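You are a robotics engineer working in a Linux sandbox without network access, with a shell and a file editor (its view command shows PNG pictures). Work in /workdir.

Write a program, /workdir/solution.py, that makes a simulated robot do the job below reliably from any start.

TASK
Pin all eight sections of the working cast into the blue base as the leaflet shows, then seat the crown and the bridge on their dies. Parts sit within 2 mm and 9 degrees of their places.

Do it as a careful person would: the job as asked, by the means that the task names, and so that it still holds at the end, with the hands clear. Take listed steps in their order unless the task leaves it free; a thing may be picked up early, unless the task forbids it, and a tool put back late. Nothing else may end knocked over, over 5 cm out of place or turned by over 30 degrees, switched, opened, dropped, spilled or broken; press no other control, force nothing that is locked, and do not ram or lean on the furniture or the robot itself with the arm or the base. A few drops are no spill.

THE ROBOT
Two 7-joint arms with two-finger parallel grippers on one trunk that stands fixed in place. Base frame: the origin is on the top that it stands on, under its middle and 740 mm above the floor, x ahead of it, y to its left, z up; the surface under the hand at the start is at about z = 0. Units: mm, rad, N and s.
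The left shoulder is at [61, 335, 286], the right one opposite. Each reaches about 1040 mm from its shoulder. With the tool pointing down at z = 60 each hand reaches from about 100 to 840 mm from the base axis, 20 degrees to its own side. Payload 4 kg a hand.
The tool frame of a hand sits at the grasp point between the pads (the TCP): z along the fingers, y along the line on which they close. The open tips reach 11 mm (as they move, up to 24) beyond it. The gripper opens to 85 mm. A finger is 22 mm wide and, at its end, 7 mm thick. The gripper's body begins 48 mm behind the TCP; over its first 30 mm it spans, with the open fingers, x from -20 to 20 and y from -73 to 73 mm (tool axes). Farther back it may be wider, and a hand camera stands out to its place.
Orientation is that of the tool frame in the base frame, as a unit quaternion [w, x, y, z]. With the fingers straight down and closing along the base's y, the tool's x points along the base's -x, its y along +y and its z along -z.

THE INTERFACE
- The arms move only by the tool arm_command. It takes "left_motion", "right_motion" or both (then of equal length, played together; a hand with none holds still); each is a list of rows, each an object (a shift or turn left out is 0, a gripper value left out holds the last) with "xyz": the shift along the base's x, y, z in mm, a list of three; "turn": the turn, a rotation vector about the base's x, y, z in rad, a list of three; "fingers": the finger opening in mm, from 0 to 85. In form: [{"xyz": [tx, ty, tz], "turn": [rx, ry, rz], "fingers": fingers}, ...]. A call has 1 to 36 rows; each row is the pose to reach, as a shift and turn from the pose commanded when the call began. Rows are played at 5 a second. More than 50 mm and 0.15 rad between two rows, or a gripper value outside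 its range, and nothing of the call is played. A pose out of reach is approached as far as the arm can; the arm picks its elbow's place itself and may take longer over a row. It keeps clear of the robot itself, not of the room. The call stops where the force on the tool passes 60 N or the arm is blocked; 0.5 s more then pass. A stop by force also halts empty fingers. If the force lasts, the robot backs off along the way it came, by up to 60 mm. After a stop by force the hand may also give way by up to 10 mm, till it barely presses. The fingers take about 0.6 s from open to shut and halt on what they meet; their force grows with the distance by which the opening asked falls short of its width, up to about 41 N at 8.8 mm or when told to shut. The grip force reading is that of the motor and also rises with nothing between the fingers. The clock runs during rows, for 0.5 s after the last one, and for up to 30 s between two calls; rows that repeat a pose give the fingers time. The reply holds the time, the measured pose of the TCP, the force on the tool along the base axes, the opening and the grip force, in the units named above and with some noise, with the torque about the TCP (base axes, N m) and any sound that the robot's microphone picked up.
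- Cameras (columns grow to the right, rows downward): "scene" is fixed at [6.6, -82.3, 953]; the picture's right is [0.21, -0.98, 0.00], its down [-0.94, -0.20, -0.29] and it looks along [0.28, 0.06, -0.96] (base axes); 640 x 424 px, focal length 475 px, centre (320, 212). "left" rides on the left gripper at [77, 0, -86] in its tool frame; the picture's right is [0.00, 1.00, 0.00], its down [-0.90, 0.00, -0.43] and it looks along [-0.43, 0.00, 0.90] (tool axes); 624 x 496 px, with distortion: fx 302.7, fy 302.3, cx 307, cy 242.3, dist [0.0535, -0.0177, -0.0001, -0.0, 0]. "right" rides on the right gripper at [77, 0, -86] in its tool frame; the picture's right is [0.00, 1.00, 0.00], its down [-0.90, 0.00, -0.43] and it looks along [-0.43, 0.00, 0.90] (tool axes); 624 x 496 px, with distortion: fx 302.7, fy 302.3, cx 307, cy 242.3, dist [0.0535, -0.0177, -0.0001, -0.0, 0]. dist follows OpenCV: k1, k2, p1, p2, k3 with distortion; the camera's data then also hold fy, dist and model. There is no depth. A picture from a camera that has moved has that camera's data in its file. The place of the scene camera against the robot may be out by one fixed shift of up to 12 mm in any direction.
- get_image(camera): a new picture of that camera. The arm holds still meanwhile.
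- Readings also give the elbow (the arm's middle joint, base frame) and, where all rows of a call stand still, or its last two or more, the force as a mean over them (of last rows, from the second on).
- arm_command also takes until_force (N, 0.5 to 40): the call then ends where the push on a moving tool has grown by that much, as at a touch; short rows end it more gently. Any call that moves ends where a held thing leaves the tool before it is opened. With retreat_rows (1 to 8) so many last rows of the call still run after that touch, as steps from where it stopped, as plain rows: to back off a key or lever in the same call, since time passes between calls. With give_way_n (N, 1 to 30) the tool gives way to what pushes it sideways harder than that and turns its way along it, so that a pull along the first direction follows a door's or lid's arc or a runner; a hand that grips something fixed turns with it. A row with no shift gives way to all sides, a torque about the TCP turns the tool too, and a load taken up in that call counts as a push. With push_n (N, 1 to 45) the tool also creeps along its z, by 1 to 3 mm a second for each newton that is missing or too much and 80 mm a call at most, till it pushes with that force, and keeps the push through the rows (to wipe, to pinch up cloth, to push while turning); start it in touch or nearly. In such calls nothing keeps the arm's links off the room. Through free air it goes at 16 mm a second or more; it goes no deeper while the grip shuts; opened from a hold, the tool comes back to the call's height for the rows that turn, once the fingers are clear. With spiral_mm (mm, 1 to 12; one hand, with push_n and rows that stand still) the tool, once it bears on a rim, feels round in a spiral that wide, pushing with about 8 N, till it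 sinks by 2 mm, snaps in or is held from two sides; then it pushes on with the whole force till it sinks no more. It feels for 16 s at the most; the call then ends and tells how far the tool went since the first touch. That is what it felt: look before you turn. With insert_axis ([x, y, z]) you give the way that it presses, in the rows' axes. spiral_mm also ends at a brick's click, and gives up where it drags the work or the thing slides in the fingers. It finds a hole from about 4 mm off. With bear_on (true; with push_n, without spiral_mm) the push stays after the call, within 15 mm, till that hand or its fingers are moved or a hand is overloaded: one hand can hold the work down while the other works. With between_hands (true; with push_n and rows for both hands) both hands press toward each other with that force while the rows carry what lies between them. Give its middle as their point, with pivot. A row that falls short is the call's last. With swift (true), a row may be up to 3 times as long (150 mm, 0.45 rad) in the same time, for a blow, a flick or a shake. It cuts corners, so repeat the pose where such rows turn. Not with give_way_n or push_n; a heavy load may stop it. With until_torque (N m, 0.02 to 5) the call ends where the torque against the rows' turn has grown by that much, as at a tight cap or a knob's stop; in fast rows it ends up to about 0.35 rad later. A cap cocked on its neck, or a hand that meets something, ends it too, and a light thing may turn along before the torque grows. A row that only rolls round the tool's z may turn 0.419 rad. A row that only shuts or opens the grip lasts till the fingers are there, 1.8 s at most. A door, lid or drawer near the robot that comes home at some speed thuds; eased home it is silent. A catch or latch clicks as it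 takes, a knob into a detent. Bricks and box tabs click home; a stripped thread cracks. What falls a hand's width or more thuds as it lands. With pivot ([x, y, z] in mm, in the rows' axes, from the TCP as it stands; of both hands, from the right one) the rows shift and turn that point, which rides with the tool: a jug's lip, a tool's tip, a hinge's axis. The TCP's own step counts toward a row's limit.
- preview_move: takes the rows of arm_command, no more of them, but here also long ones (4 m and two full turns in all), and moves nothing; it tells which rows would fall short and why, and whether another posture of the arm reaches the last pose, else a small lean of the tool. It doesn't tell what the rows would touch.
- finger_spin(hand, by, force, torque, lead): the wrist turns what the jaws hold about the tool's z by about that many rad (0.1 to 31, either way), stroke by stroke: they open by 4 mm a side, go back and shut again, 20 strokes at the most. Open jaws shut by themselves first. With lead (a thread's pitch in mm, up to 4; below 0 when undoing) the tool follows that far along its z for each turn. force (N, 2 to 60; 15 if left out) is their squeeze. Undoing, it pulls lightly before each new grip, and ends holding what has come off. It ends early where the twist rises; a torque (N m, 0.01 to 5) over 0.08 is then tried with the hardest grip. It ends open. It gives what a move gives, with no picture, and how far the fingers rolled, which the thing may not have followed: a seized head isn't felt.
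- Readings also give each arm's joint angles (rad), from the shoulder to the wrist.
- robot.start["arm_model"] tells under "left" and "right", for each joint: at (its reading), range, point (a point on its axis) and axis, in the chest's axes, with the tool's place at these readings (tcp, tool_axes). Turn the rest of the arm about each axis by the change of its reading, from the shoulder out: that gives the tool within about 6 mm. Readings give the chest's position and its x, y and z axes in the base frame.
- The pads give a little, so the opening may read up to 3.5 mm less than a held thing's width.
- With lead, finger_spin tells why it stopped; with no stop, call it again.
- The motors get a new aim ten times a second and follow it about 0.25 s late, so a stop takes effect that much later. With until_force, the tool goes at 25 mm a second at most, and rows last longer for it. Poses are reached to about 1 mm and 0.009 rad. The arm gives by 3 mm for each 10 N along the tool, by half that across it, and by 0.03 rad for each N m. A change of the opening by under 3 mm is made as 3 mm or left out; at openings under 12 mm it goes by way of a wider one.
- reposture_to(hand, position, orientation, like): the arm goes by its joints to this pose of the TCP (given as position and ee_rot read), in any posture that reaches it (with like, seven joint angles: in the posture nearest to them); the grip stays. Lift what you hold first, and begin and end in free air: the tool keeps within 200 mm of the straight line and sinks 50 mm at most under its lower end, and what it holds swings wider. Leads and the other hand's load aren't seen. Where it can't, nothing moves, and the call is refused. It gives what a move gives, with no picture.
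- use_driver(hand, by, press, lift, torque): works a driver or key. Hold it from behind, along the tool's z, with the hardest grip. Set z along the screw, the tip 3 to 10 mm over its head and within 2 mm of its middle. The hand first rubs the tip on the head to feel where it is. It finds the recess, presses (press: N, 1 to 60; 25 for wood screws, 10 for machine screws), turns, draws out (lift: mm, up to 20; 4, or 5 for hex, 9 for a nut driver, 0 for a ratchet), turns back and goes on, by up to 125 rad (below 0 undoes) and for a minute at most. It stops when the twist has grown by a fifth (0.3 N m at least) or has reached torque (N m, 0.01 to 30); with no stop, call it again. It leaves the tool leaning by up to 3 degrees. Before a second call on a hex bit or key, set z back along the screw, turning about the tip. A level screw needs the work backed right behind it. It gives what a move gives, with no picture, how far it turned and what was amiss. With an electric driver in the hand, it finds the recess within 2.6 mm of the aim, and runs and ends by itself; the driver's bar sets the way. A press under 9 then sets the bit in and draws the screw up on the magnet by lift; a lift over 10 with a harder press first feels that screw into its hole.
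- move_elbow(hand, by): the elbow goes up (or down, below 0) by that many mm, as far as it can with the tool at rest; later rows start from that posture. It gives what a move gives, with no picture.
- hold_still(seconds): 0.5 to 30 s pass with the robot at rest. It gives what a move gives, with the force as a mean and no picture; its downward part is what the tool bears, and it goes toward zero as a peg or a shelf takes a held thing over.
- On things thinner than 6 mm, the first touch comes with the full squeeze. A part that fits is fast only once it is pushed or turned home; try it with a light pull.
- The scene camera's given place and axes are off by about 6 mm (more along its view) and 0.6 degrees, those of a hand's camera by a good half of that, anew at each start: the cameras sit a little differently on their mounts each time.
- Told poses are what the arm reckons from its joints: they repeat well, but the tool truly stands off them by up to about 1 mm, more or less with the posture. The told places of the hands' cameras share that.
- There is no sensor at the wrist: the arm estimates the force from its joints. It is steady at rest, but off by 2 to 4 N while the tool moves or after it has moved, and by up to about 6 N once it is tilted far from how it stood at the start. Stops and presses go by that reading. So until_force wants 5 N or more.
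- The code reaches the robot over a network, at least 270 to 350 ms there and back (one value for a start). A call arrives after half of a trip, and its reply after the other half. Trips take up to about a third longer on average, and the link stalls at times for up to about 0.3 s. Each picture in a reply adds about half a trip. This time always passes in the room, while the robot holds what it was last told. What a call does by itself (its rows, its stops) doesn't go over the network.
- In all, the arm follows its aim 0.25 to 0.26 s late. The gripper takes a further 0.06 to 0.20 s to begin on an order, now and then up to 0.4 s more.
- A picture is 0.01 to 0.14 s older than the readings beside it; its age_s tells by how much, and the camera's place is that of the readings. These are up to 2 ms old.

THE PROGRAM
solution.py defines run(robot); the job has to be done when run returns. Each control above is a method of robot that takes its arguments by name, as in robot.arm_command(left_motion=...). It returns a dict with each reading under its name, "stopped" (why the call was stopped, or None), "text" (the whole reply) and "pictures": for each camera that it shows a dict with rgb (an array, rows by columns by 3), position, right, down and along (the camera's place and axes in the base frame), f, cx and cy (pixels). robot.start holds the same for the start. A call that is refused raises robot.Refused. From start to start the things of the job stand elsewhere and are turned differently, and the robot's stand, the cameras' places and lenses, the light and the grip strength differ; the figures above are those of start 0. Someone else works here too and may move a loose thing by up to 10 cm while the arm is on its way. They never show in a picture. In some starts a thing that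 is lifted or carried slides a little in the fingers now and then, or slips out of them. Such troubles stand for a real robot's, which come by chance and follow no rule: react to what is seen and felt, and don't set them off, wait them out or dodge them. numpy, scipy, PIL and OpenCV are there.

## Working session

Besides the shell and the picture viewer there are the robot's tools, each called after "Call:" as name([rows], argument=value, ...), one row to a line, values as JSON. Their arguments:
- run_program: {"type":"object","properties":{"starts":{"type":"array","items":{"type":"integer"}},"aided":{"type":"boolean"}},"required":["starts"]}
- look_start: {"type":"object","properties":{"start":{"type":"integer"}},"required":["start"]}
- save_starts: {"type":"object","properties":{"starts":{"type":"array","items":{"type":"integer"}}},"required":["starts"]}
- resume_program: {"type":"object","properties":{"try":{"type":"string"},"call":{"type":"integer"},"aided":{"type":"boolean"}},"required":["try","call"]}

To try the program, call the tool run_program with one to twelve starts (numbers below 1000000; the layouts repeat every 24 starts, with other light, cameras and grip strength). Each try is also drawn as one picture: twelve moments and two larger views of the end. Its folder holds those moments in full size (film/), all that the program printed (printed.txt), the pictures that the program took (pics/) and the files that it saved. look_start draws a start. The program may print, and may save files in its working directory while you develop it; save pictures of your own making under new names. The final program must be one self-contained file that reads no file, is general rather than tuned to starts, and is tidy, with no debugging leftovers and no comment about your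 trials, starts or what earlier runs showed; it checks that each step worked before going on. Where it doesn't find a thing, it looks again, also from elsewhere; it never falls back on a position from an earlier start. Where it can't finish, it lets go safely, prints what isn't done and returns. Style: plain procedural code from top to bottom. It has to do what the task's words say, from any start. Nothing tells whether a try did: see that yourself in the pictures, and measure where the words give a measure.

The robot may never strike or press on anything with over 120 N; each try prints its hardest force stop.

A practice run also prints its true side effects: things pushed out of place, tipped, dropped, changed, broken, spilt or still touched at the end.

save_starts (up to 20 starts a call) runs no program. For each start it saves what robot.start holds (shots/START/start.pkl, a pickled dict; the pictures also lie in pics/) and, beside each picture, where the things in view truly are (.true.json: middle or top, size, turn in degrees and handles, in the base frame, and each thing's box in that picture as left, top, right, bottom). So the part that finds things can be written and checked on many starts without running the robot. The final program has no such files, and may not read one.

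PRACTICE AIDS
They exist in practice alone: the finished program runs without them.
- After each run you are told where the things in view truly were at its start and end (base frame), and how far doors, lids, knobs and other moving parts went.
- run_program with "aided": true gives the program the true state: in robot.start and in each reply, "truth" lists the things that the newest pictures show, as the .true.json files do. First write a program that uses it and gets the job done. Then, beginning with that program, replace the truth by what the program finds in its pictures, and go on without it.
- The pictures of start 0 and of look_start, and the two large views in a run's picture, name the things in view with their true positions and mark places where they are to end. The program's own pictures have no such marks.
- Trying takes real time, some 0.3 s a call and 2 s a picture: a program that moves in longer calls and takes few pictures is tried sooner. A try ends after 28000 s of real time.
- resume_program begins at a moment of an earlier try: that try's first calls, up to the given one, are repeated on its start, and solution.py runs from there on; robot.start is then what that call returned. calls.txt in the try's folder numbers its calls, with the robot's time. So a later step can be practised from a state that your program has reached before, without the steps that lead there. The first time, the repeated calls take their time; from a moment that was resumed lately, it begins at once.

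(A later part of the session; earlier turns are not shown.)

```bash
cd /workdir; cat > lib0.py <<'E'
import numpy as np, pickle
from scipy.spatial.transform import Rotation as Rot
ST={}
def quatR(q): return Rot.from_quat([q[1],q[2],q[3],q[0]]).as_matrix()
def pose(h): return np.array(ST['r'][h+'_position']),quatR(ST['r'][h+'_ee_rot'])
def Rz(a): return Rot.from_rotvec([0,0,a]).as_matrix()
def Ry(a): return Rot.from_rotvec([0,a,0]).as_matrix()
def Rx(a): return Rot.from_rotvec([a,0,0]).as_matrix()
DOWN=np.diag([-1.,1,-1])
def go(robot,h,p,R,f=None,step=40,**kw):
    p0,R0=pose(h)
    d=np.array(p,float)-p0; rv=Rot.from_matrix(R@R0.T).as_rotvec()
    n=int(max(1,np.ceil(np.linalg.norm(d)/step),np.ceil(np.linalg.norm(rv)/0.13)))
    rows=[{'xyz':list(map(float,d*k/n)),'turn':list(map(float,rv*k/n))} for k in range(1,n+1)]
    if f is not None:
        for r in rows: r['fingers']=f
    r=robot.arm_command(**{h+'_motion':rows},**kw); ST['r']=r
    p1,R1=pose(h)
    print('go',h,np.round(p,1),'err',np.round(p1-p,1),np.round(Rot.from_matrix(R1@R.T).as_rotvec(),3),r['stopped'],r['clock'],r[h+'_force'],list(r.get('pictures',{})))
    return r
CAM=np.array([77.,0,-86]); ALONG=np.array([-0.4312,0,0.9023])
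def lookpose(target,dist,R):
    return np.array(target)-R@(CAM+ALONG*dist)
SH=[]
def snap(robot,h,tag=''):
    r=robot.get_image(camera=h); ST['r']=r
    SH.append((tag,h,r)); return r['pictures'][h]
def dump(): pickle.dump(SH,open('shots.pkl','wb'))
E
cat > e1.py <<'E'
def run(robot):
    ST['r']=robot.start
    h='right'
    base=np.array([268.,-108,60])
    go(robot,h,[330,-150,330],DOWN)
    print(ST['r']['text'])
    # leaflet
    for y in (-180,-43,90):
        for (x,z) in ((500,190),(440,75)):
            R=Ry(-0.55)@DOWN
            if y>0: continue
            go(robot,h,lookpose([x,y,z],200,R),R); snap(robot,h,'leaf')
    print(ST['r']['text'])
    R=Ry(-0.55)@DOWN
    go(robot,h,lookpose([500,90,190],200,R),R); snap(robot,h,'leaf')
    go(robot,h,lookpose([440,90,75],200,R),R); snap(robot,h,'leaf')
    go(robot,h,lookpose(base,260,DOWN),DOWN); snap(robot,h,'base')
    go(robot,h,lookpose(base,160,DOWN),DOWN); snap(robot,h,'base')
    c=np.array([278,-245,30.])
    go(robot,h,lookpose(c,220,DOWN),DOWN)
    go(robot,h,lookpose(c,160,DOWN),DOWN); snap(robot,h,'hr')
    go(robot,h,lookpose(c,260,DOWN),DOWN)
    c=np.array([213,129,30.])
    go(robot,h,lookpose(c,260,DOWN),DOWN)
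    go(robot,h,lookpose(c,160,DOWN),DOWN); snap(robot,h,'hl')
    dump()
E
cat > e1.py <<'E'
def run(robot):
    ST['r']=robot.start
    h='right'
    go(robot,'left',[400,400,380],DOWN)
    base=np.array([268.,-108,60])
    go(robot,h,[330,-150,330],DOWN)
    print(ST['r']['text'])
    R=Ry(-0.55)@DOWN
    for y in (-180,-43,90):
        for (x,z) in ((495,185),(435,70)):
            go(robot,h,lookpose([x,y,z],190,R),R); snap(robot,h,'leaf')
    print(ST['r']['text'])
    go(robot,h,[300,0,250],DOWN)
    go(robot,h,lookpose(base,260,DOWN),DOWN); snap(robot,h,'base')
    go(robot,h,lookpose(base,150,DOWN),DOWN); snap(robot,h,'base')
    c=np.array([278,-245,30.])
    go(robot,h,lookpose(c,220,DOWN),DOWN)
    go(robot,h,lookpose(c,150,DOWN),DOWN); snap(robot,h,'hr')
    go(robot,h,lookpose(c,260,DOWN),DOWN)
    c=np.array([213,129,30.])
    go(robot,h,lookpose(c,260,DOWN),DOWN)
    go(robot,h,lookpose(c,150,DOWN),DOWN); snap(robot,h,'hl')
    dump()
E
cat lib0.py e1.py > solution.py
```

```text
(no output)
```

Call:
run_program(starts=[0], aided=true)

```text
start 0: the program crashed; ended at 8 s after 4 calls; force stops 0; side effects: none; picture: runs/004_start0/film.png
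truly, at the start (base frame, mm): green-tipped die middle [195.0, 184.0, 23.0], turned -97.0 degrees; incisor section middle [186.0, 132.0, 26.0], turned -97.0 degrees; single molar section middle [183.0, 80.0, 24.0], turned -97.0 degrees; blue-tipped die middle [240.0, 156.0, 23.0], turned -97.0 degrees; zirconia bridge middle [246.0, -199.0, 32.0], turned -80.0 degrees; toothless section middle [254.0, -249.0, 20.0], turned -80.0 degrees; three-tooth section middle [263.0, -300.0, 26.0], turned -80.0 degrees; red-tipped die middle [296.0, -211.0, 23.0], turned -80.0 degrees; two-molar section middle [306.0, -270.0, 24.0], turned -80.0 degrees; leaflet middle [489.0, -43.0, 133.0], turned -87.0 degrees; die holder middle [278.0, -245.0, 17.0], turned -80.0 degrees; die holder middle [213.0, 129.0, 17.0], turned -97.0 degrees; die hardener bottle middle [562.0, -440.0, 55.0], turned -96.0 degrees
truly, at the end (base frame, mm): green-tipped die middle [195.0, 184.0, 23.0], turned -97.0 degrees; incisor section middle [186.0, 132.0, 26.0], turned -97.0 degrees; single molar section middle [183.0, 80.0, 24.0], turned -97.0 degrees; blue-tipped die middle [240.0, 156.0, 23.0], turned -97.0 degrees; zirconia bridge middle [246.0, -199.0, 32.0], turned -80.0 degrees; toothless section middle [254.0, -249.0, 20.0], turned -80.0 degrees; three-tooth section middle [263.0, -300.0, 26.0], turned -80.0 degrees; red-tipped die middle [296.0, -211.0, 23.0], turned -80.0 degrees; two-molar section middle [306.0, -270.0, 24.0], turned -80.0 degrees; leaflet middle [489.0, -43.0, 133.0], turned -87.0 degrees; die holder middle [278.0, -245.0, 17.0], turned -80.0 degrees; die hardener bottle middle [562.0, -440.0, 55.0], turned -96.0 degrees
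go left [400 400 380] err [-0.1  0.   0.8] [-0.002 -0.002  0.   ] None 3.3 [1.1, -1.5, 0.7] []
go right [ 330 -150  330] err [ 0.  -0.1  0.4] [-0.004 -0.002 -0.004] None 5.0 [-0.4, -0.6, -1.4] []
clock: 5.0
left_position: [400.2, 400.3, 380.5]
left_ee_rot: [0.0, 0.0, 1.0, 0.001]
left_force: [0.6, -1.2, 0.8]
left_ft_torque: [0.37, 0.03, 0.12]
left_finger_gap: 85.3
left_grasp_force: 0.0
left_joint angles: [-1.215, 0.265, -1.299, 1.515, 0.257, 1.555, 3.061]
left_elbow: [86.9, 432.0, 693.2]
right_position: [330.0, -150.1, 330.4]
right_ee_rot: [0.001, 0.002, 1.0, -0.002]
right_force: [-0.4, -0.6, -1.4]
right_ft_torque: [0.19, -0.13, -0.03]
right_finger_gap: 85.3
right_grasp_force: 0.0
right_joint angles: [2.398, -0.354, 1.445, 1.77, 0.358, 1.429, 2.124]
right_elbow: [170.0, -417.2, 683.1]
right joints allow a turn about the tool's z of: [5.585, -1.745]
chest position: [-0.1, -0.1, 285.8]
chest axes: [[1.0, 0.0, 0.0], [0.0, 1.0, 0.0], [0.0, 0.0, 1.0]]
go right [ 446.1 -180.   255.3] err [-0.   0.1 -0.2] [0.    0.003 0.006] None 7.0 [-0.4, 1.8, -2.2] []
Traceback (most recent call last):
  File "solution.py", line 39, in run
    go(robot,h,lookpose([x,y,z],190,R),R); snap(robot,h,'leaf')
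    ~~^^^^^^^^^^^^^^^^^^^^^^^^^^^^^^^^^^^
  File "solution.py", line 11, in go
    p0,R0=pose(h)
          ~~~~^^^
  File "solution.py", line 5, in pose
    def pose(h): return np.array(ST['r'][h+'_position']),quatR(ST['r'][h+'_ee_rot'])
                                 ~~~~~~~^^^^^^^^^^^^^^^
KeyError: 'right_position'
```

```bash
cd /workdir; python3 - <<'E'
s=open('lib0.py').read()
s=s.replace("r=robot.get_image(camera=h); ST['r']=r\n    SH.append((tag,h,r))","r=robot.get_image(camera=h)\n    SH.append((tag,h,r,ST['r']))")
open('lib0.py','w').write(s)
E
cat lib0.py e1.py > solution.py; ls runs/004_start0 runs/004_start0/*; cat runs/004_start0/calls.txt | cut -c1-300
```

```text
runs/004_start0/calls.txt
runs/004_start0/film.png
runs/004_start0/printed.txt
runs/004_start0/solution.py

runs/004_start0:
calls.txt
film
film.png
pics
printed.txt
solution.py

runs/004_start0/film:
00_0s.png
01_0s.png
02_0s.png
03_7s.png
04_7s.png
05_7s.png
06_7s.png
07_7s.png
08_7s.png
09_8s.png
10_8s.png
11_8s.png

runs/004_start0/pics:
000_left.json
000_left.png
000_right.json
000_right.png
000_scene.json
000_scene.png
005_right.json
005_right.png
1 3.3 s arm_command
2 5.0 s arm_command
3 7.0 s arm_command
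4 7.4 s get_image
```

Call:
run_program(starts=[0], aided=true)

```text
start 0: the program ran to its end; ended at 37 s after 26 calls; force stops 0; side effects: none; picture: runs/005_start0/film.png
truly, at the start (base frame, mm): green-tipped die middle [195.0, 184.0, 23.0], turned -97.0 degrees; incisor section middle [186.0, 132.0, 26.0], turned -97.0 degrees; single molar section middle [183.0, 80.0, 24.0], turned -97.0 degrees; blue-tipped die middle [240.0, 156.0, 23.0], turned -97.0 degrees; zirconia bridge middle [246.0, -199.0, 32.0], turned -80.0 degrees; toothless section middle [254.0, -249.0, 20.0], turned -80.0 degrees; three-tooth section middle [263.0, -300.0, 26.0], turned -80.0 degrees; red-tipped die middle [296.0, -211.0, 23.0], turned -80.0 degrees; two-molar section middle [306.0, -270.0, 24.0], turned -80.0 degrees; leaflet middle [489.0, -43.0, 133.0], turned -87.0 degrees; die holder middle [278.0, -245.0, 17.0], turned -80.0 degrees; die holder middle [213.0, 129.0, 17.0], turned -97.0 degrees; die hardener bottle middle [562.0, -440.0, 55.0], turned -96.0 degrees
truly, at the end (base frame, mm): green-tipped die middle [195.0, 184.0, 23.0], turned -97.0 degrees; incisor section middle [186.0, 132.0, 26.0], turned -97.0 degrees; single molar section middle [183.0, 80.0, 24.0], turned -97.0 degrees; blue-tipped die middle [240.0, 156.0, 23.0], turned -97.0 degrees; metal crown middle [233.0, 97.0, 32.0], turned -97.0 degrees; three-tooth section middle [263.0, -300.0, 26.0], turned -80.0 degrees; red-tipped die middle [296.0, -211.0, 23.0], turned -80.0 degrees; two-molar section middle [306.0, -270.0, 24.0], turned -80.0 degrees; die holder middle [213.0, 129.0, 17.0], turned -97.0 degrees; leaflet middle [489.0, -43.0, 133.0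], turned -87.0 degrees; die holder middle [278.0, -245.0, 17.0], turned -80.0 degrees
of: [5.585, -1.745]
chest position: [-0.1, -0.1, 285.8]
chest axes: [[1.0, 0.0, 0.0], [0.0, 1.0, 0.0], [0.0, 0.0, 1.0]]
go right [ 446.1 -180.   255.3] err [ 0.1 -0.6 -0.8] [-0.001  0.007  0.002] None 7.1 [-0.5, 2.1, -2.1] []
go right [ 386.1 -180.   140.3] err [0.4 0.8 0.6] [ 0.001 -0.003  0.002] None 9.8 [-0.2, -0.4, -1.0] []
go right [446.1 -43.  255.3] err [ 0.2 -0.7  0.1] [0.002 0.001 0.001] None 12.6 [-1.5, 0.0, -0.1] []
go right [386.1 -43.  140.3] err [ 56.4  -1.6 106.3] [ 0.008 -0.001  0.   ] None 14.2 [-0.3, 0.5, 1.0] []
go right [446.1  90.  255.3] err [  -3.4 -133.5   -7.9] [ 0.01  -0.001  0.001] None 15.8 [-0.7, 0.3, 0.1] []
go right [386.1  90.  140.3] err [  57.4 -133.4  106.8] [ 0.013 -0.009 -0.009] None 17.4 [-0.6, -0.6, 0.0] []
clock: 17.4
left_position: [400.2, 400.2, 380.2]
left_ee_rot: [0.0, 0.0, 1.0, 0.0]
left_force: [0.7, -0.9, 0.9]
left_ft_torque: [0.33, 0.04, 0.12]
left_finger_gap: 85.3
left_grasp_force: 0.0
left_joint angles: [-1.215, 0.269, -1.302, 1.515, 0.258, 1.555, 3.06]
left_elbow: [87.1, 433.1, 692.9]
right_position: [443.5, -43.4, 247.1]
right_ee_rot: [0.276, 0.006, 0.961, 0.005]
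right_force: [-0.6, -0.6, 0.0]
right_ft_torque: [0.17, -0.08, 0.02]
right_finger_gap: 85.3
right_grasp_force: 0.1
right_joint angles: [3.065, -0.679, 1.66, 1.974, 1.309, 1.321, 1.26]
right_elbow: [319.1, -338.0, 617.0]
right hand out of reach, approached as far as the arm can: row 1 (row 1: joint 1 at its end (1 is at the shoulder); short by 36.0 mm and 0.0 rad)
right joints allow a turn about the tool's z of: [4.363, -1.745]
chest position: [-0.1, -0.1, 285.8]
chest axes: [[1.0, 0.0, 0.0], [0.0, 1.0, 0.0], [0.0, 0.0, 1.0]]
go right [300   0 250] err [114.5 -36.2  -1.4] [ 0.018 -0.446 -0.006] None 19.3 [-0.4, -1.5, -0.6] []
go right [ 232.9 -108.   208.6] err [ 0.9 -0.1 -0.7] [-0.002  0.002  0.   ] None 21.1 [-0.7, 0.6, -0.7] []
go right [ 280.3 -108.   109.3] err [-1.5  0.9 -0.2] [-0.004  0.004  0.   ] None 23.3 [-0.9, -0.2, -2.4] []
go right [ 260.1 -245.   142.5] err [ 0.4 -0.5  0.4] [ 0.004 -0.004  0.   ] None 25.7 [0.1, 0.0, -1.2] []
go right [ 290.3 -245.    79.3] err [-0.2  0.6 -0. ] [0.002 0.006 0.   ] None 27.1 [-0.8, 0.5, 0.2] []
go right [ 242.9 -245.   178.6] err [ 0.2 -1.   0.3] [-0.004 -0.006 -0.002] None 29.2 [0.3, -0.4, -1.8] []
go right [177.9 129.  178.6] err [ 0.7  0.8 -0.6] [-0.006 -0.004 -0.004] None 35.1 [-1.1, -0.8, -0.3] []
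go right [225.3 129.   79.3] err [-0.1 -0.7 -0. ] [0.006 0.008 0.006] None 36.6 [-0.7, -1.1, 1.0] []
```

```bash
cd /workdir; ls runs/005_start0 runs/005_start0/pics; python3 - <<'E'
import pickle,cv2,numpy as np
S=pickle.load(open('runs/005_start0/shots.pkl','rb'))
print(S[-1][2].keys()); print(S[-1][2]['text']); print(S[-1][2]['truth'])
ims=[s[2]['pictures']['right']['rgb'][::-1,::-1] for s in S]
def up(x,k): return cv2.resize(np.ascontiguousarray(x),None,fx=k,fy=k,interpolation=cv2.INTER_CUBIC)
cv2.imwrite('v/a.png',np.hstack([up(ims[0][130:],1.6),up(ims[2][130:],1.6)])[:,:,::-1])
cv2.imwrite('v/b.png',up(ims[1][100:],2)[:,:,::-1])
cv2.imwrite('v/c.png',np.vstack([np.hstack(ims[6:8]),np.hstack(ims[8:10])])[:,:,::-1])
E
```

```text
runs/005_start0:
calls.txt
film
film.png
pics
printed.txt
shots.pkl
solution.py

runs/005_start0/pics:
000_left.json
000_left.png
000_right.json
000_right.png
000_scene.json
000_scene.png
005_right.json
005_right.png
007_right.json
007_right.png
010_right.json
010_right.png
012_right.json
012_right.png
015_right.json
015_right.png
017_right.json
017_right.png
021_right.json
021_right.png
023_right.json
023_right.png
027_right.json
027_right.png
032_right.json
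032_right.png
dict_keys(['stopped', 'text', 'taken', 'truth', 'pictures'])
taken
[{'name': 'green-tipped die', 'centre': [195.0, 184.0, 23.0], 'size': [12.0, 15.0, 32.0], 'yaw': -97.0, 'tilt': 0, 'foot_top_z': [7.0, 39.0]}, {'name': 'incisor section', 'centre': [186.0, 132.0, 26.0], 'size': [49.0, 22.0, 37.0], 'yaw': -97.0, 'tilt': 0, 'foot_top_z': [7.0, 44.0]}, {'name': 'single molar section', 'centre': [183.0, 80.0, 24.0], 'size': [11.0, 15.0, 34.0], 'yaw': -97.0, 'tilt': 0, 'foot_top_z': [7.0, 41.0]}, {'name': 'blue-tipped die', 'centre': [240.0, 156.0, 23.0], 'size': [9.0, 15.0, 32.0], 'yaw': -97.0, 'tilt': 0, 'foot_top_z': [7.0, 39.0]}, {'name': 'metal crown', 'centre': [233.0, 97.0, 32.0], 'size': [11.0, 11.0, 8.0], 'yaw': -97.0, 'tilt': 0, 'foot_top_z': [28.0, 36.0]}, {'name': 'zirconia bridge', 'centre': [246.0, -199.0, 32.0], 'size': [28.0, 13.0, 9.0], 'yaw': -80.0, 'tilt': 0, 'foot_top_z': [28.0, 37.0]}, {'name': 'toothless section', 'centre': [254.0, -249.0, 20.0], 'size': [8.0, 15.0, 26.0], 'yaw': -80.0, 'tilt': 0, 'foot_top_z': [7.0, 33.0]}, {'name': 'three-tooth section', 'centre': [263.0, -300.0, 26.0], 'size': [28.0, 16.0, 37.0], 'yaw': -80.0, 'tilt': 0, 'foot_top_z': [7.0, 44.0]}, {'name': 'red-tipped die', 'centre': [296.0, -211.0, 23.0], 'size': [12.0, 15.0, 32.0], 'yaw': -80.0, 'tilt': 0, 'foot_top_z': [7.0, 39.0]}, {'name': 'two-molar section', 'centre': [306.0, -270.0, 24.0], 'size': [23.0, 15.0, 34.0], 'yaw': -80.0, 'tilt': 0, 'foot_top_z': [7.0, 41.0]}, {'name': 'die holder', 'centre': [213.0, 129.0, 17.0], 'size': [142.0, 84.0, 33.0], 'yaw': -97.0, 'tilt': 0, 'foot_top_z': [0.0, 33.0]}, {'name': 'leaflet', 'centre': [489.0, -43.0, 133.0], 'size': [420.0, 193.0, 265.0], 'yaw': -87.0, 'tilt': 0, 'foot_top_z': [0.0, 265.0]}, {'name': 'die holder', 'centre':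 [278.0, -245.0, 17.0], 'size': [142.0, 84.0, 33.0], 'yaw': -80.0, 'tilt': 0, 'foot_top_z': [0.0, 33.0]}]
```

View /workdir/v/a.png

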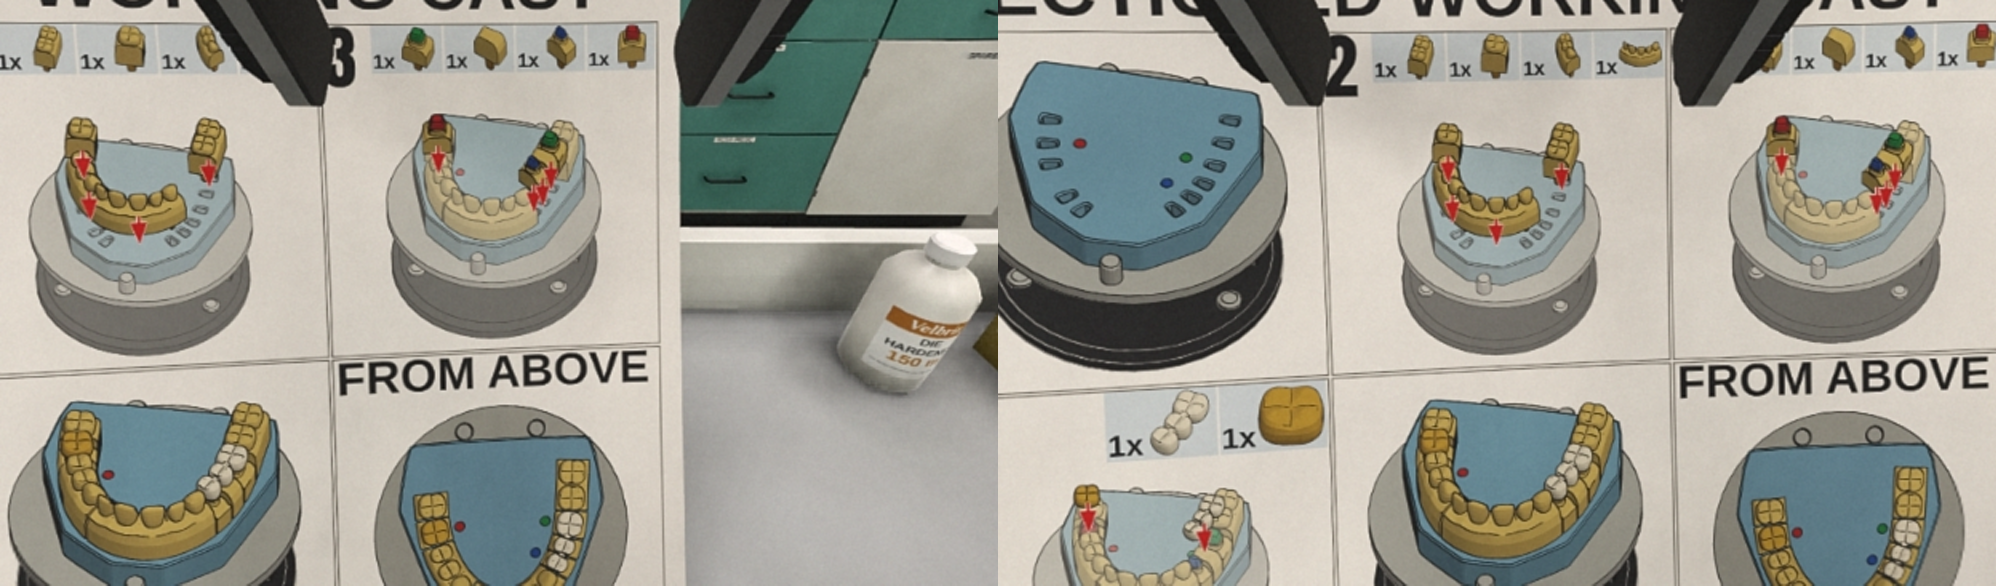

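View /workdir/v/b.png

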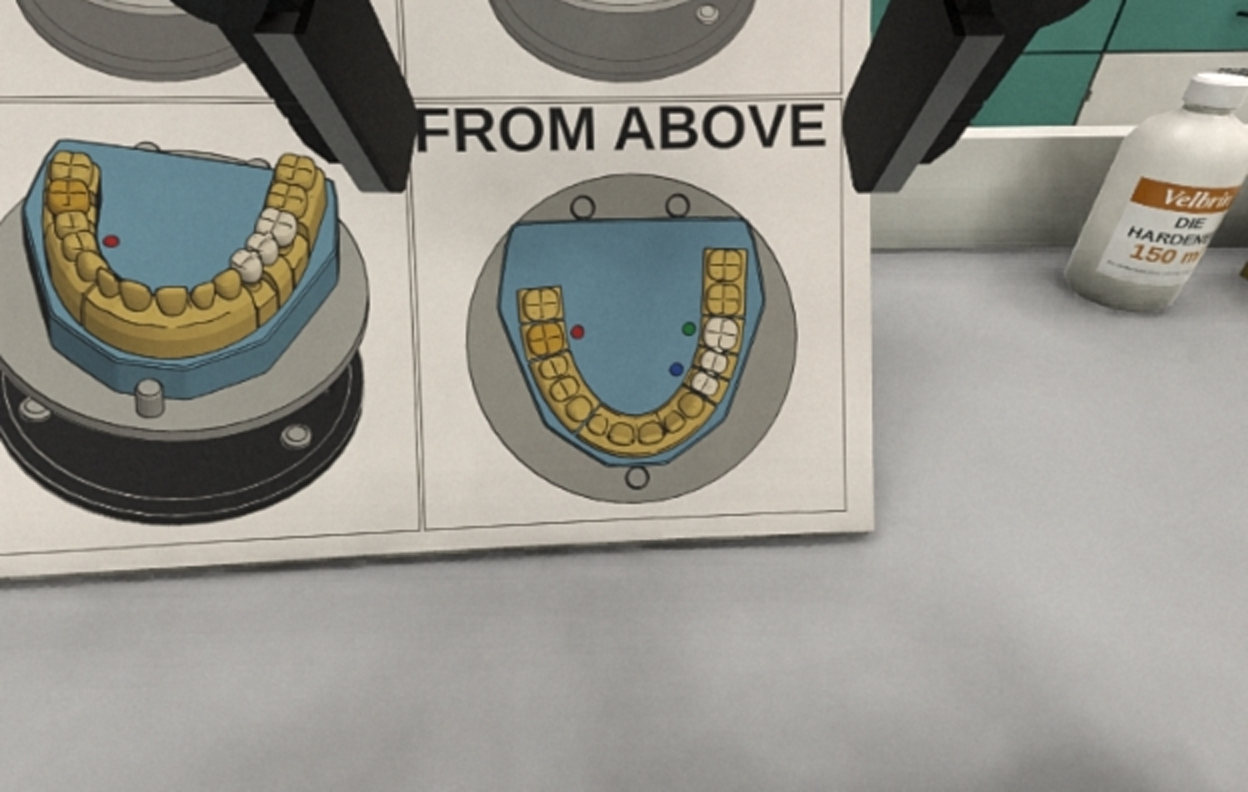

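View /workdir/v/c.png

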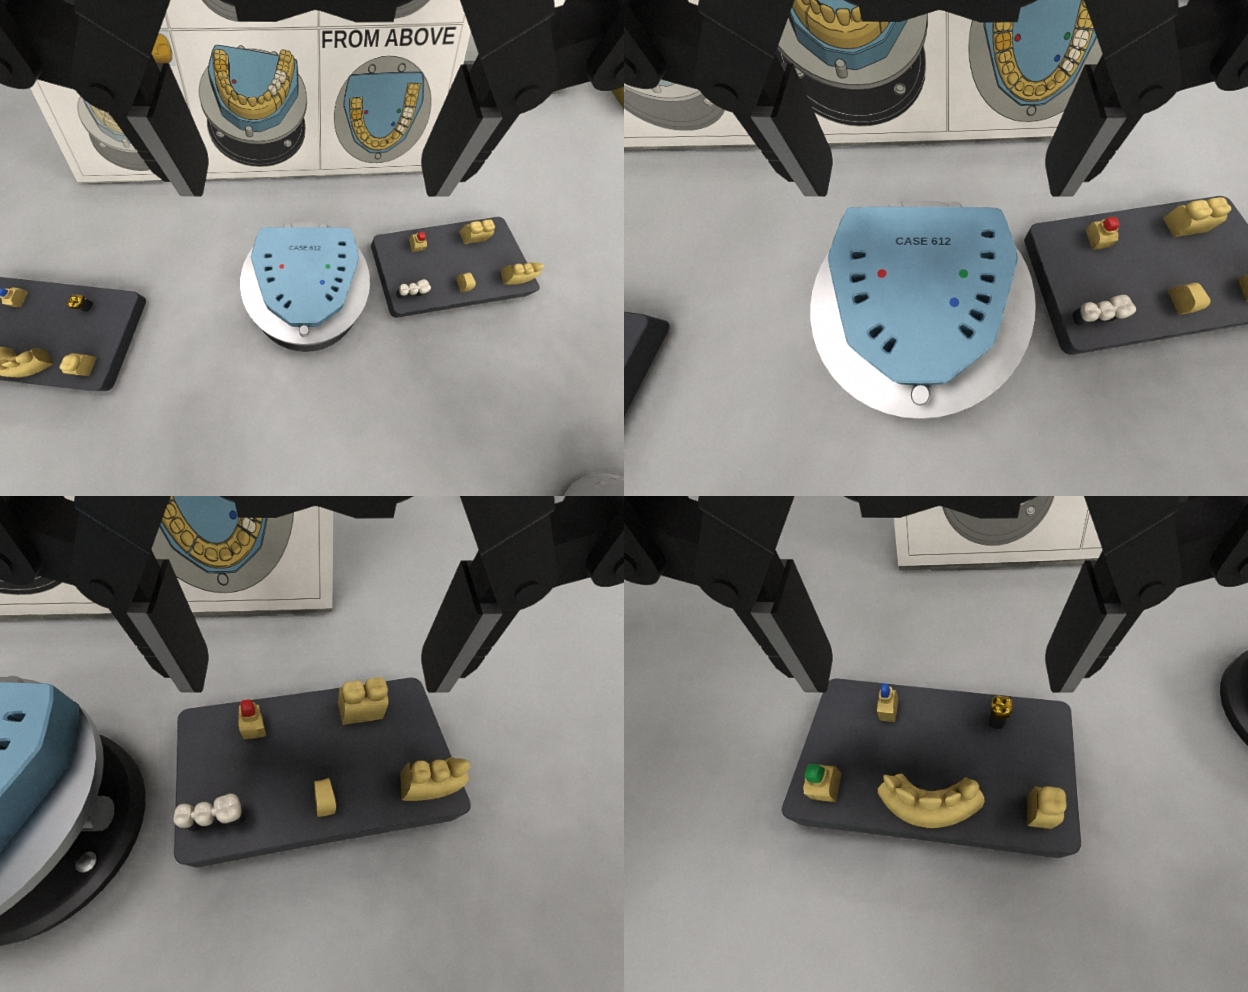

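```bash
cd /workdir; python3 - <<'E'
import pickle,cv2,numpy as np
S=pickle.load(open('runs/005_start0/shots.pkl','rb'))
ims=[s[2]['pictures']['right']['rgb'][::-1,::-1] for s in S]
def up(x,k): return cv2.resize(np.ascontiguousarray(x),None,fx=k,fy=k,interpolation=cv2.INTER_CUBIC)
cv2.imwrite('v/a.png',up(ims[7][190:425,180:420],4)[:,:,::-1])
cv2.imwrite('v/b.png',np.vstack([up(ims[8][170:380,150:480],3),up(ims[9][170:380,150:480],3)])[:,:,::-1])
E
```

```text
(no output)
```

View /workdir/v/a.png

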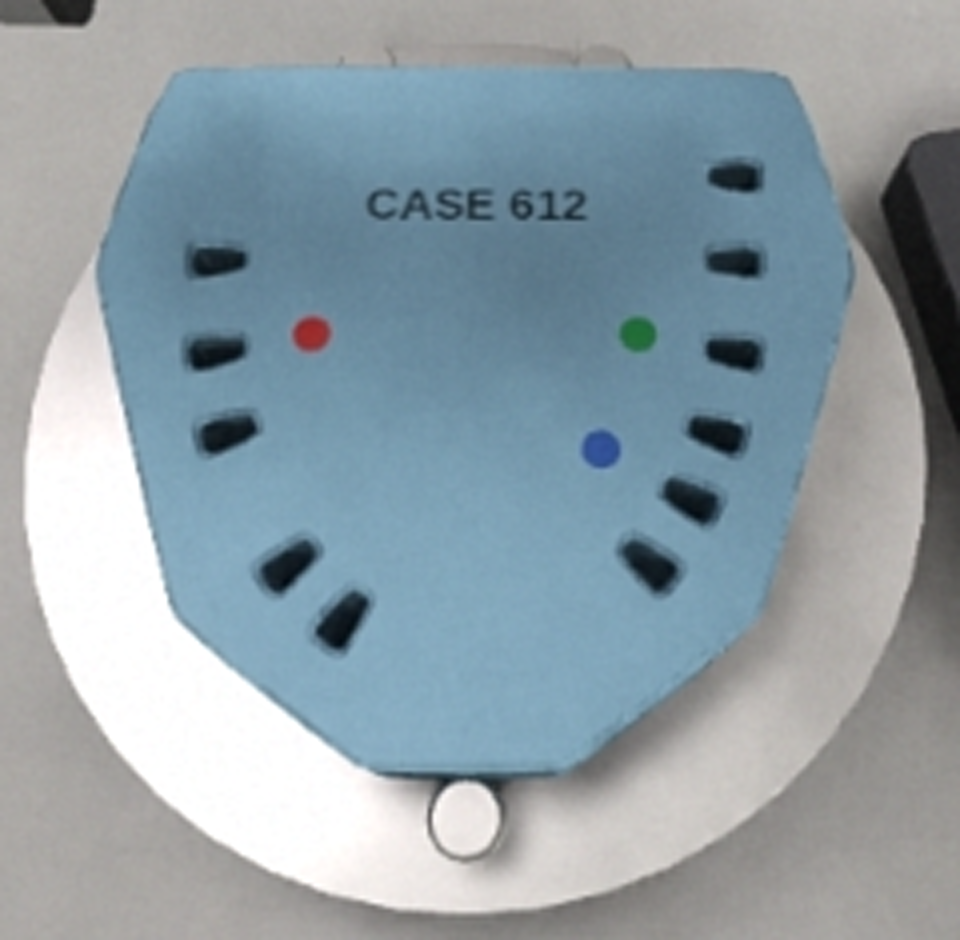

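View /workdir/v/b.png

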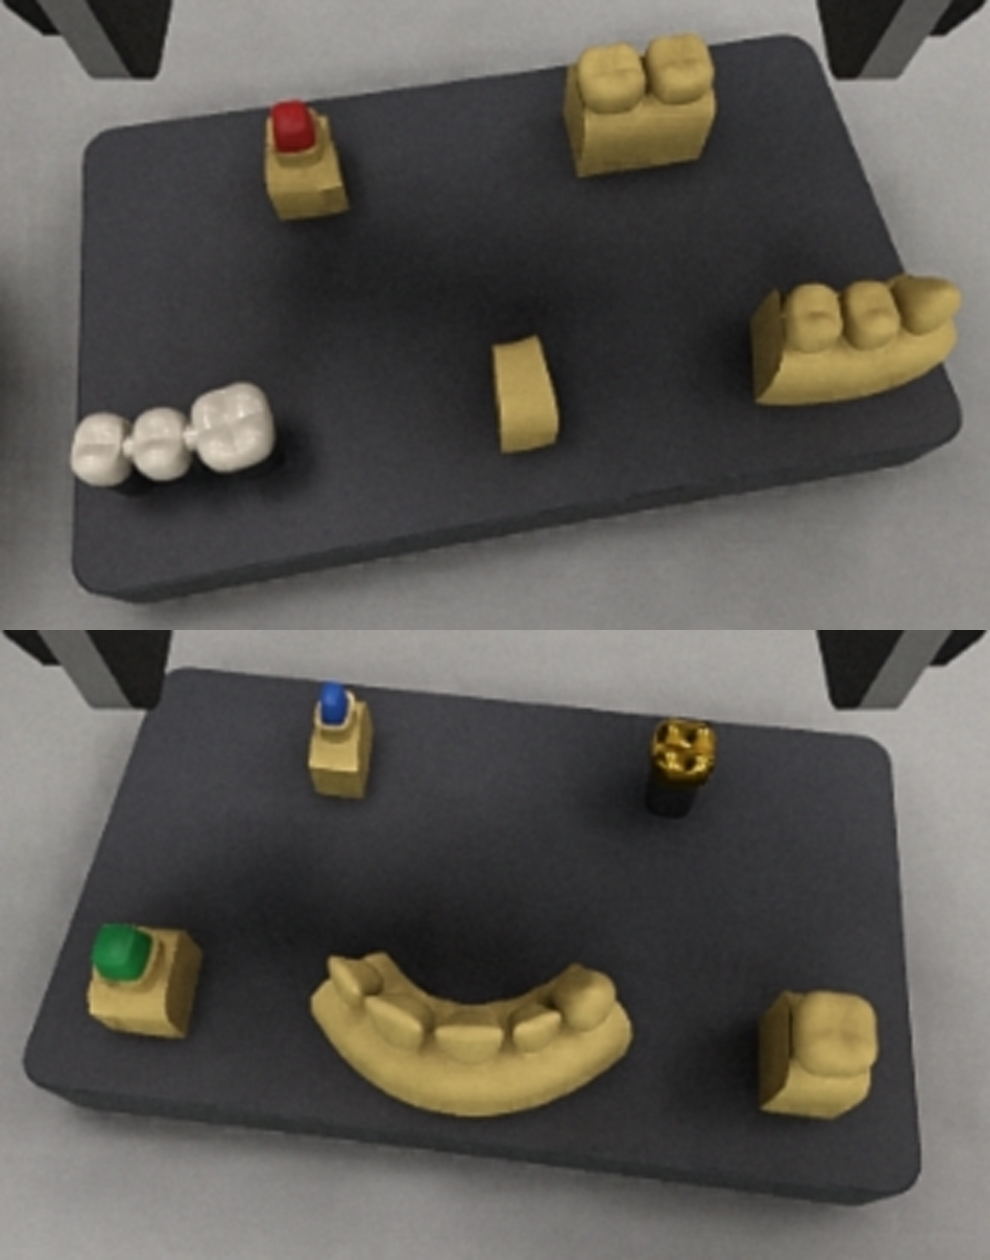

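```bash
cd /workdir; python3 - <<'E'
import pickle,cv2,numpy as np
from lib0 import *
np.set_printoptions(precision=4,suppress=True,linewidth=150)
S=pickle.load(open('runs/005_start0/shots.pkl','rb'))
for tag,h,r,m in S:
    p=r['pictures'][h]; R=quatR(m[h+'_ee_rot']); t=np.array(m[h+'_position'])
    print(R.T@(p['position']-t),R.T@p['along'],R.T@p['right'],p['age_s'])
for s in range(0,24,2):
    d=pickle.load(open(f'shots/{s}/start.pkl','rb'))
    for h in('left','right'):
        p=d['pictures'][h]; R=quatR(d[h+'_ee_rot']); t=np.array(d[h+'_position'])
        print(s,h,R.T@(p['position']-t),R.T@p['along'],R.T@p['right'],p['f'],p['fy'],p['cx'],p['cy'],p['dist'],d[h+'_joint angles'])
E
```

```text
[ 77.7698   0.4961 -86.1619] [-0.4339 -0.0002  0.901 ] [0.001  1.     0.0007] 0.041
[ 77.2902   0.4201 -86.4899] [-0.4306 -0.0005  0.9025] [0.0011 1.     0.0011] 0.047
[ 77.8842   0.5229 -85.765 ] [-0.4336  0.0004  0.901 ] [0.0021 1.     0.0007] 0.024
[ 77.4903   0.301  -86.4781] [-0.4316  0.001   0.9022] [ 0.0016  1.     -0.0004] 0.028
[ 77.8048   0.4192 -85.9661] [-0.4315 -0.0004  0.9021] [0.0016 1.     0.0012] 0.04
[ 77.6224   0.4343 -86.3374] [-0.4323 -0.      0.9017] [0.0031 1.     0.0015] 0.048
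[ 77.5732   0.6268 -86.5465] [-0.4278 -0.0011  0.9039] [0.0013 1.     0.0018] 0.029
[ 77.7434   0.0566 -85.6906] [-0.4327  0.0003  0.9015] [0.0015 1.     0.0004] 0.038
[ 77.4176   0.2725 -86.0367] [-0.4337 -0.0005  0.901 ] [0.0009 1.     0.001 ] 0.045
[ 77.892    0.0824 -85.8821] [-0.4318  0.0006  0.902 ] [0.0019 1.     0.0002] 0.048
0 left [ 76.3  -0.2 -86.1] [-0.4312 -0.0006  0.9023] [0.0009 1.     0.0011] 302.7 302.3 307.0 242.3 [ 0.0535 -0.0177 -0.0001 -0.      0.    ] [0.215, 0.37, -0.456, 1.389, 0.161, 1.421, 2.475]
0 right [ 77.4293   0.6169 -86.0538] [-0.43   -0.0013  0.9028] [0.0006 1.     0.0018] 302.7 302.3 307.0 242.3 [ 0.0535 -0.0177 -0.0001 -0.      0.    ] [2.063, -0.506, 1.269, 1.688, 0.482, 1.609, 2.327]
2 left [ 76.372    0.3    -85.9474] [-0.4311 -0.0011  0.9023] [-0.0005  1.      0.0009] 302.7 302.3 307.0 242.3 [ 0.0535 -0.0177 -0.0001 -0.      0.    ] [0.616, 0.55, -0.204, 0.92, 0.106, 1.681, 2.363]
2 right [ 78.0276   0.0724 -86.2563] [-0.4289 -0.0018  0.9035] [0.001  1.     0.0025] 302.7 302.3 307.0 242.3 [ 0.0535 -0.0177 -0.0001 -0.      0.    ] [-0.188, 0.016, 0.244, 1.651, -0.005, 1.475, -2.707]
4 left [ 76.7991   0.626  -86.1991] [-0.4304 -0.0013  0.9026] [-0.0005  1.      0.0012] 302.7 302.3 307.0 242.3 [ 0.0535 -0.0177 -0.0001 -0.      0.    ] [0.792, 0.642, 0.007, 0.742, -0.003, 1.758, 2.353]
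4 right [ 76.7  -1.2 -86.1] [-0.4299 -0.0002  0.9029] [0.0007 1.     0.0006] 302.7 302.3 307.0 242.3 [ 0.0535 -0.0177 -0.0001 -0.      0.    ] [-0.255, 0.072, 0.375, 1.618, -0.026, 1.457, -2.51]
6 left [ 76.7   0.7 -86. ] [-0.4299  0.0002  0.9029] [-0.0001  1.     -0.0002] 302.7 302.3 307.0 242.3 [ 0.0535 -0.0177 -0.0001 -0.      0.    ] [-0.061, 0.353, -0.738, 1.475, 0.237, 1.405, 2.456]
6 right [ 77.7017  -0.6728 -85.9017] [-0.4305 -0.0009  0.9026] [-0.0011  1.      0.0005] 302.7 302.3 307.0 242.3 [ 0.0535 -0.0177 -0.0001 -0.      0.    ] [-0.396, 0.571, -1.082, 1.454, 0.504, 1.414, 2.447]
8 left [ 76.6453  -0.0254 -86.0944] [-0.4316  0.0004  0.9021] [ 0.0006  1.     -0.0001] 302.7 302.3 307.0 242.3 [ 0.0535 -0.0177 -0.0001 -0.      0.    ] [0.829, 0.621, 0.14, 0.784, -0.086, 1.742, 2.412]
8 right [ 77.6     -0.5716 -85.799 ] [-0.4308  0.      0.9024] [-0.0003  1.     -0.0001] 302.7 302.3 307.0 242.3 [ 0.0535 -0.0177 -0.0001 -0.      0.    ] [0.0, 0.524, 0.703, 1.382, -0.337, 1.356, -2.435]
10 left [ 76.8  -0.4 -86. ] [-0.4305 -0.001   0.9026] [-0.0004  1.      0.001 ] 302.7 302.3 307.0 242.3 [ 0.0535 -0.0177 -0.0001 -0.      0.    ] [0.775, 0.559, 0.103, 0.89, -0.056, 1.695, 2.447]
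10 right [ 76.757    0.2    -85.9077] [-0.43   -0.0004  0.9029] [-0.0011  1.      0.    ] 302.7 302.3 307.0 242.3 [ 0.0535 -0.0177 -0.0001 -0.      0.    ] [-0.019, 0.426, 0.719, 1.374, -0.279, 1.443, -2.414]
12 left [ 76.2   0.2 -86.4] [-0.4304 -0.0005  0.9026] [-0.0002  1.      0.0005] 302.7 302.3 307.0 242.3 [ 0.0535 -0.0177 -0.0001 -0.      0.    ] [0.75, 0.592, -0.005, 0.833, 0.002, 1.716, 2.388]
12 right [ 77.8724  -0.1    -86.1444] [-0.4312 -0.0005  0.9022] [-0.      1.      0.0006] 302.7 302.3 307.0 242.3 [ 0.0535 -0.0177 -0.0001 -0.      0.    ] [-0.426, 0.222, 0.316, 1.471, -0.068, 1.459, -2.402]
14 left [ 76.5   0.2 -86.1] [-0.4302 -0.0016  0.9027] [0.0008 1.     0.0022] 302.7 302.3 307.0 242.3 [ 0.0535 -0.0177 -0.0001 -0.      0.    ] [0.559, 0.48, -0.18, 1.033, 0.084, 1.635, 2.428]
14 right [ 77.7278  -0.4722 -86.1549] [-0.4303 -0.0014  0.9027] [0.0007 1.     0.002 ] 302.7 302.3 307.0 242.3 [ 0.0535 -0.0177 -0.0001 -0.      0.    ] [0.14, 0.237, 0.74, 1.487, -0.159, 1.477, -2.539]
16 left [ 77.2   0.  -86.4] [-0.429   0.001   0.9033] [ 0.0013  1.     -0.0005] 302.7 302.3 307.0 242.3 [ 0.0535 -0.0177 -0.0001 -0.      0.    ] [0.733, 0.562, 0.007, 0.885, -0.003, 1.695, 2.414]
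16 right [ 76.   -0.4 -85.5] [-0.4295  0.0008  0.9031] [ 0.0007  1.     -0.0006] 302.7 302.3 307.0 242.3 [ 0.0535 -0.0177 -0.0001 -0.      0.    ] [-0.609, 0.396, 0.148, 1.487, -0.059, 1.262, -2.379]
18 left [ 77.0276   0.4    -86.2542] [-0.4314  0.0014  0.9022] [ 0.0013  1.     -0.0008] 302.7 302.3 307.0 242.3 [ 0.0535 -0.0177 -0.0001 -0.      0.    ] [0.578, 0.182, 1.119, 1.663, -0.168, 1.398, -2.58]
18 right [ 75.9286  -1.1    -85.752 ] [-0.4307  0.0002  0.9026] [0.0007 1.     0.0001] 302.7 302.3 307.0 242.3 [ 0.0535 -0.0177 -0.0001 -0.      0.    ] [0.892, 0.508, -0.014, 1.396, 0.009, 1.237, 2.234]
20 left [ 76.8  -0.6 -86.2] [-0.4303  0.0018  0.9027] [ 0.0003  1.     -0.0019] 302.7 302.3 307.0 242.3 [ 0.0535 -0.0177 -0.0001 -0.      0.    ] [0.291, 0.134, 0.838, 1.66, -0.101, 1.393, -2.581]
20 right [ 77.0718   0.8718 -85.8445] [-0.4314  0.0007  0.9021] [ 0.0004  1.     -0.0005] 302.7 302.3 307.0 242.3 [ 0.0535 -0.0177 -0.0001 -0.      0.    ] [0.918, 0.414, 0.098, 1.168, -0.04, 1.562, 2.313]
22 left [ 77.3721   0.1546 -86.0454] [-0.4305  0.0004  0.9026] [-0.0002  1.     -0.0006] 302.7 302.3 307.0 242.3 [ 0.0535 -0.0177 -0.0001 -0.      0.    ] [-0.182, 0.093, 0.428, 1.662, -0.038, 1.398, -2.529]
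22 right [ 76.2     -0.4284 -85.801 ] [-0.4297  0.001   0.9029] [-0.0004  1.     -0.0013] 302.7 302.3 307.0 242.3 [ 0.0535 -0.0177 -0.0001 -0.      0.    ] [0.885, 0.438, 0.017, 1.262, -0.009, 1.44, 2.274]
```

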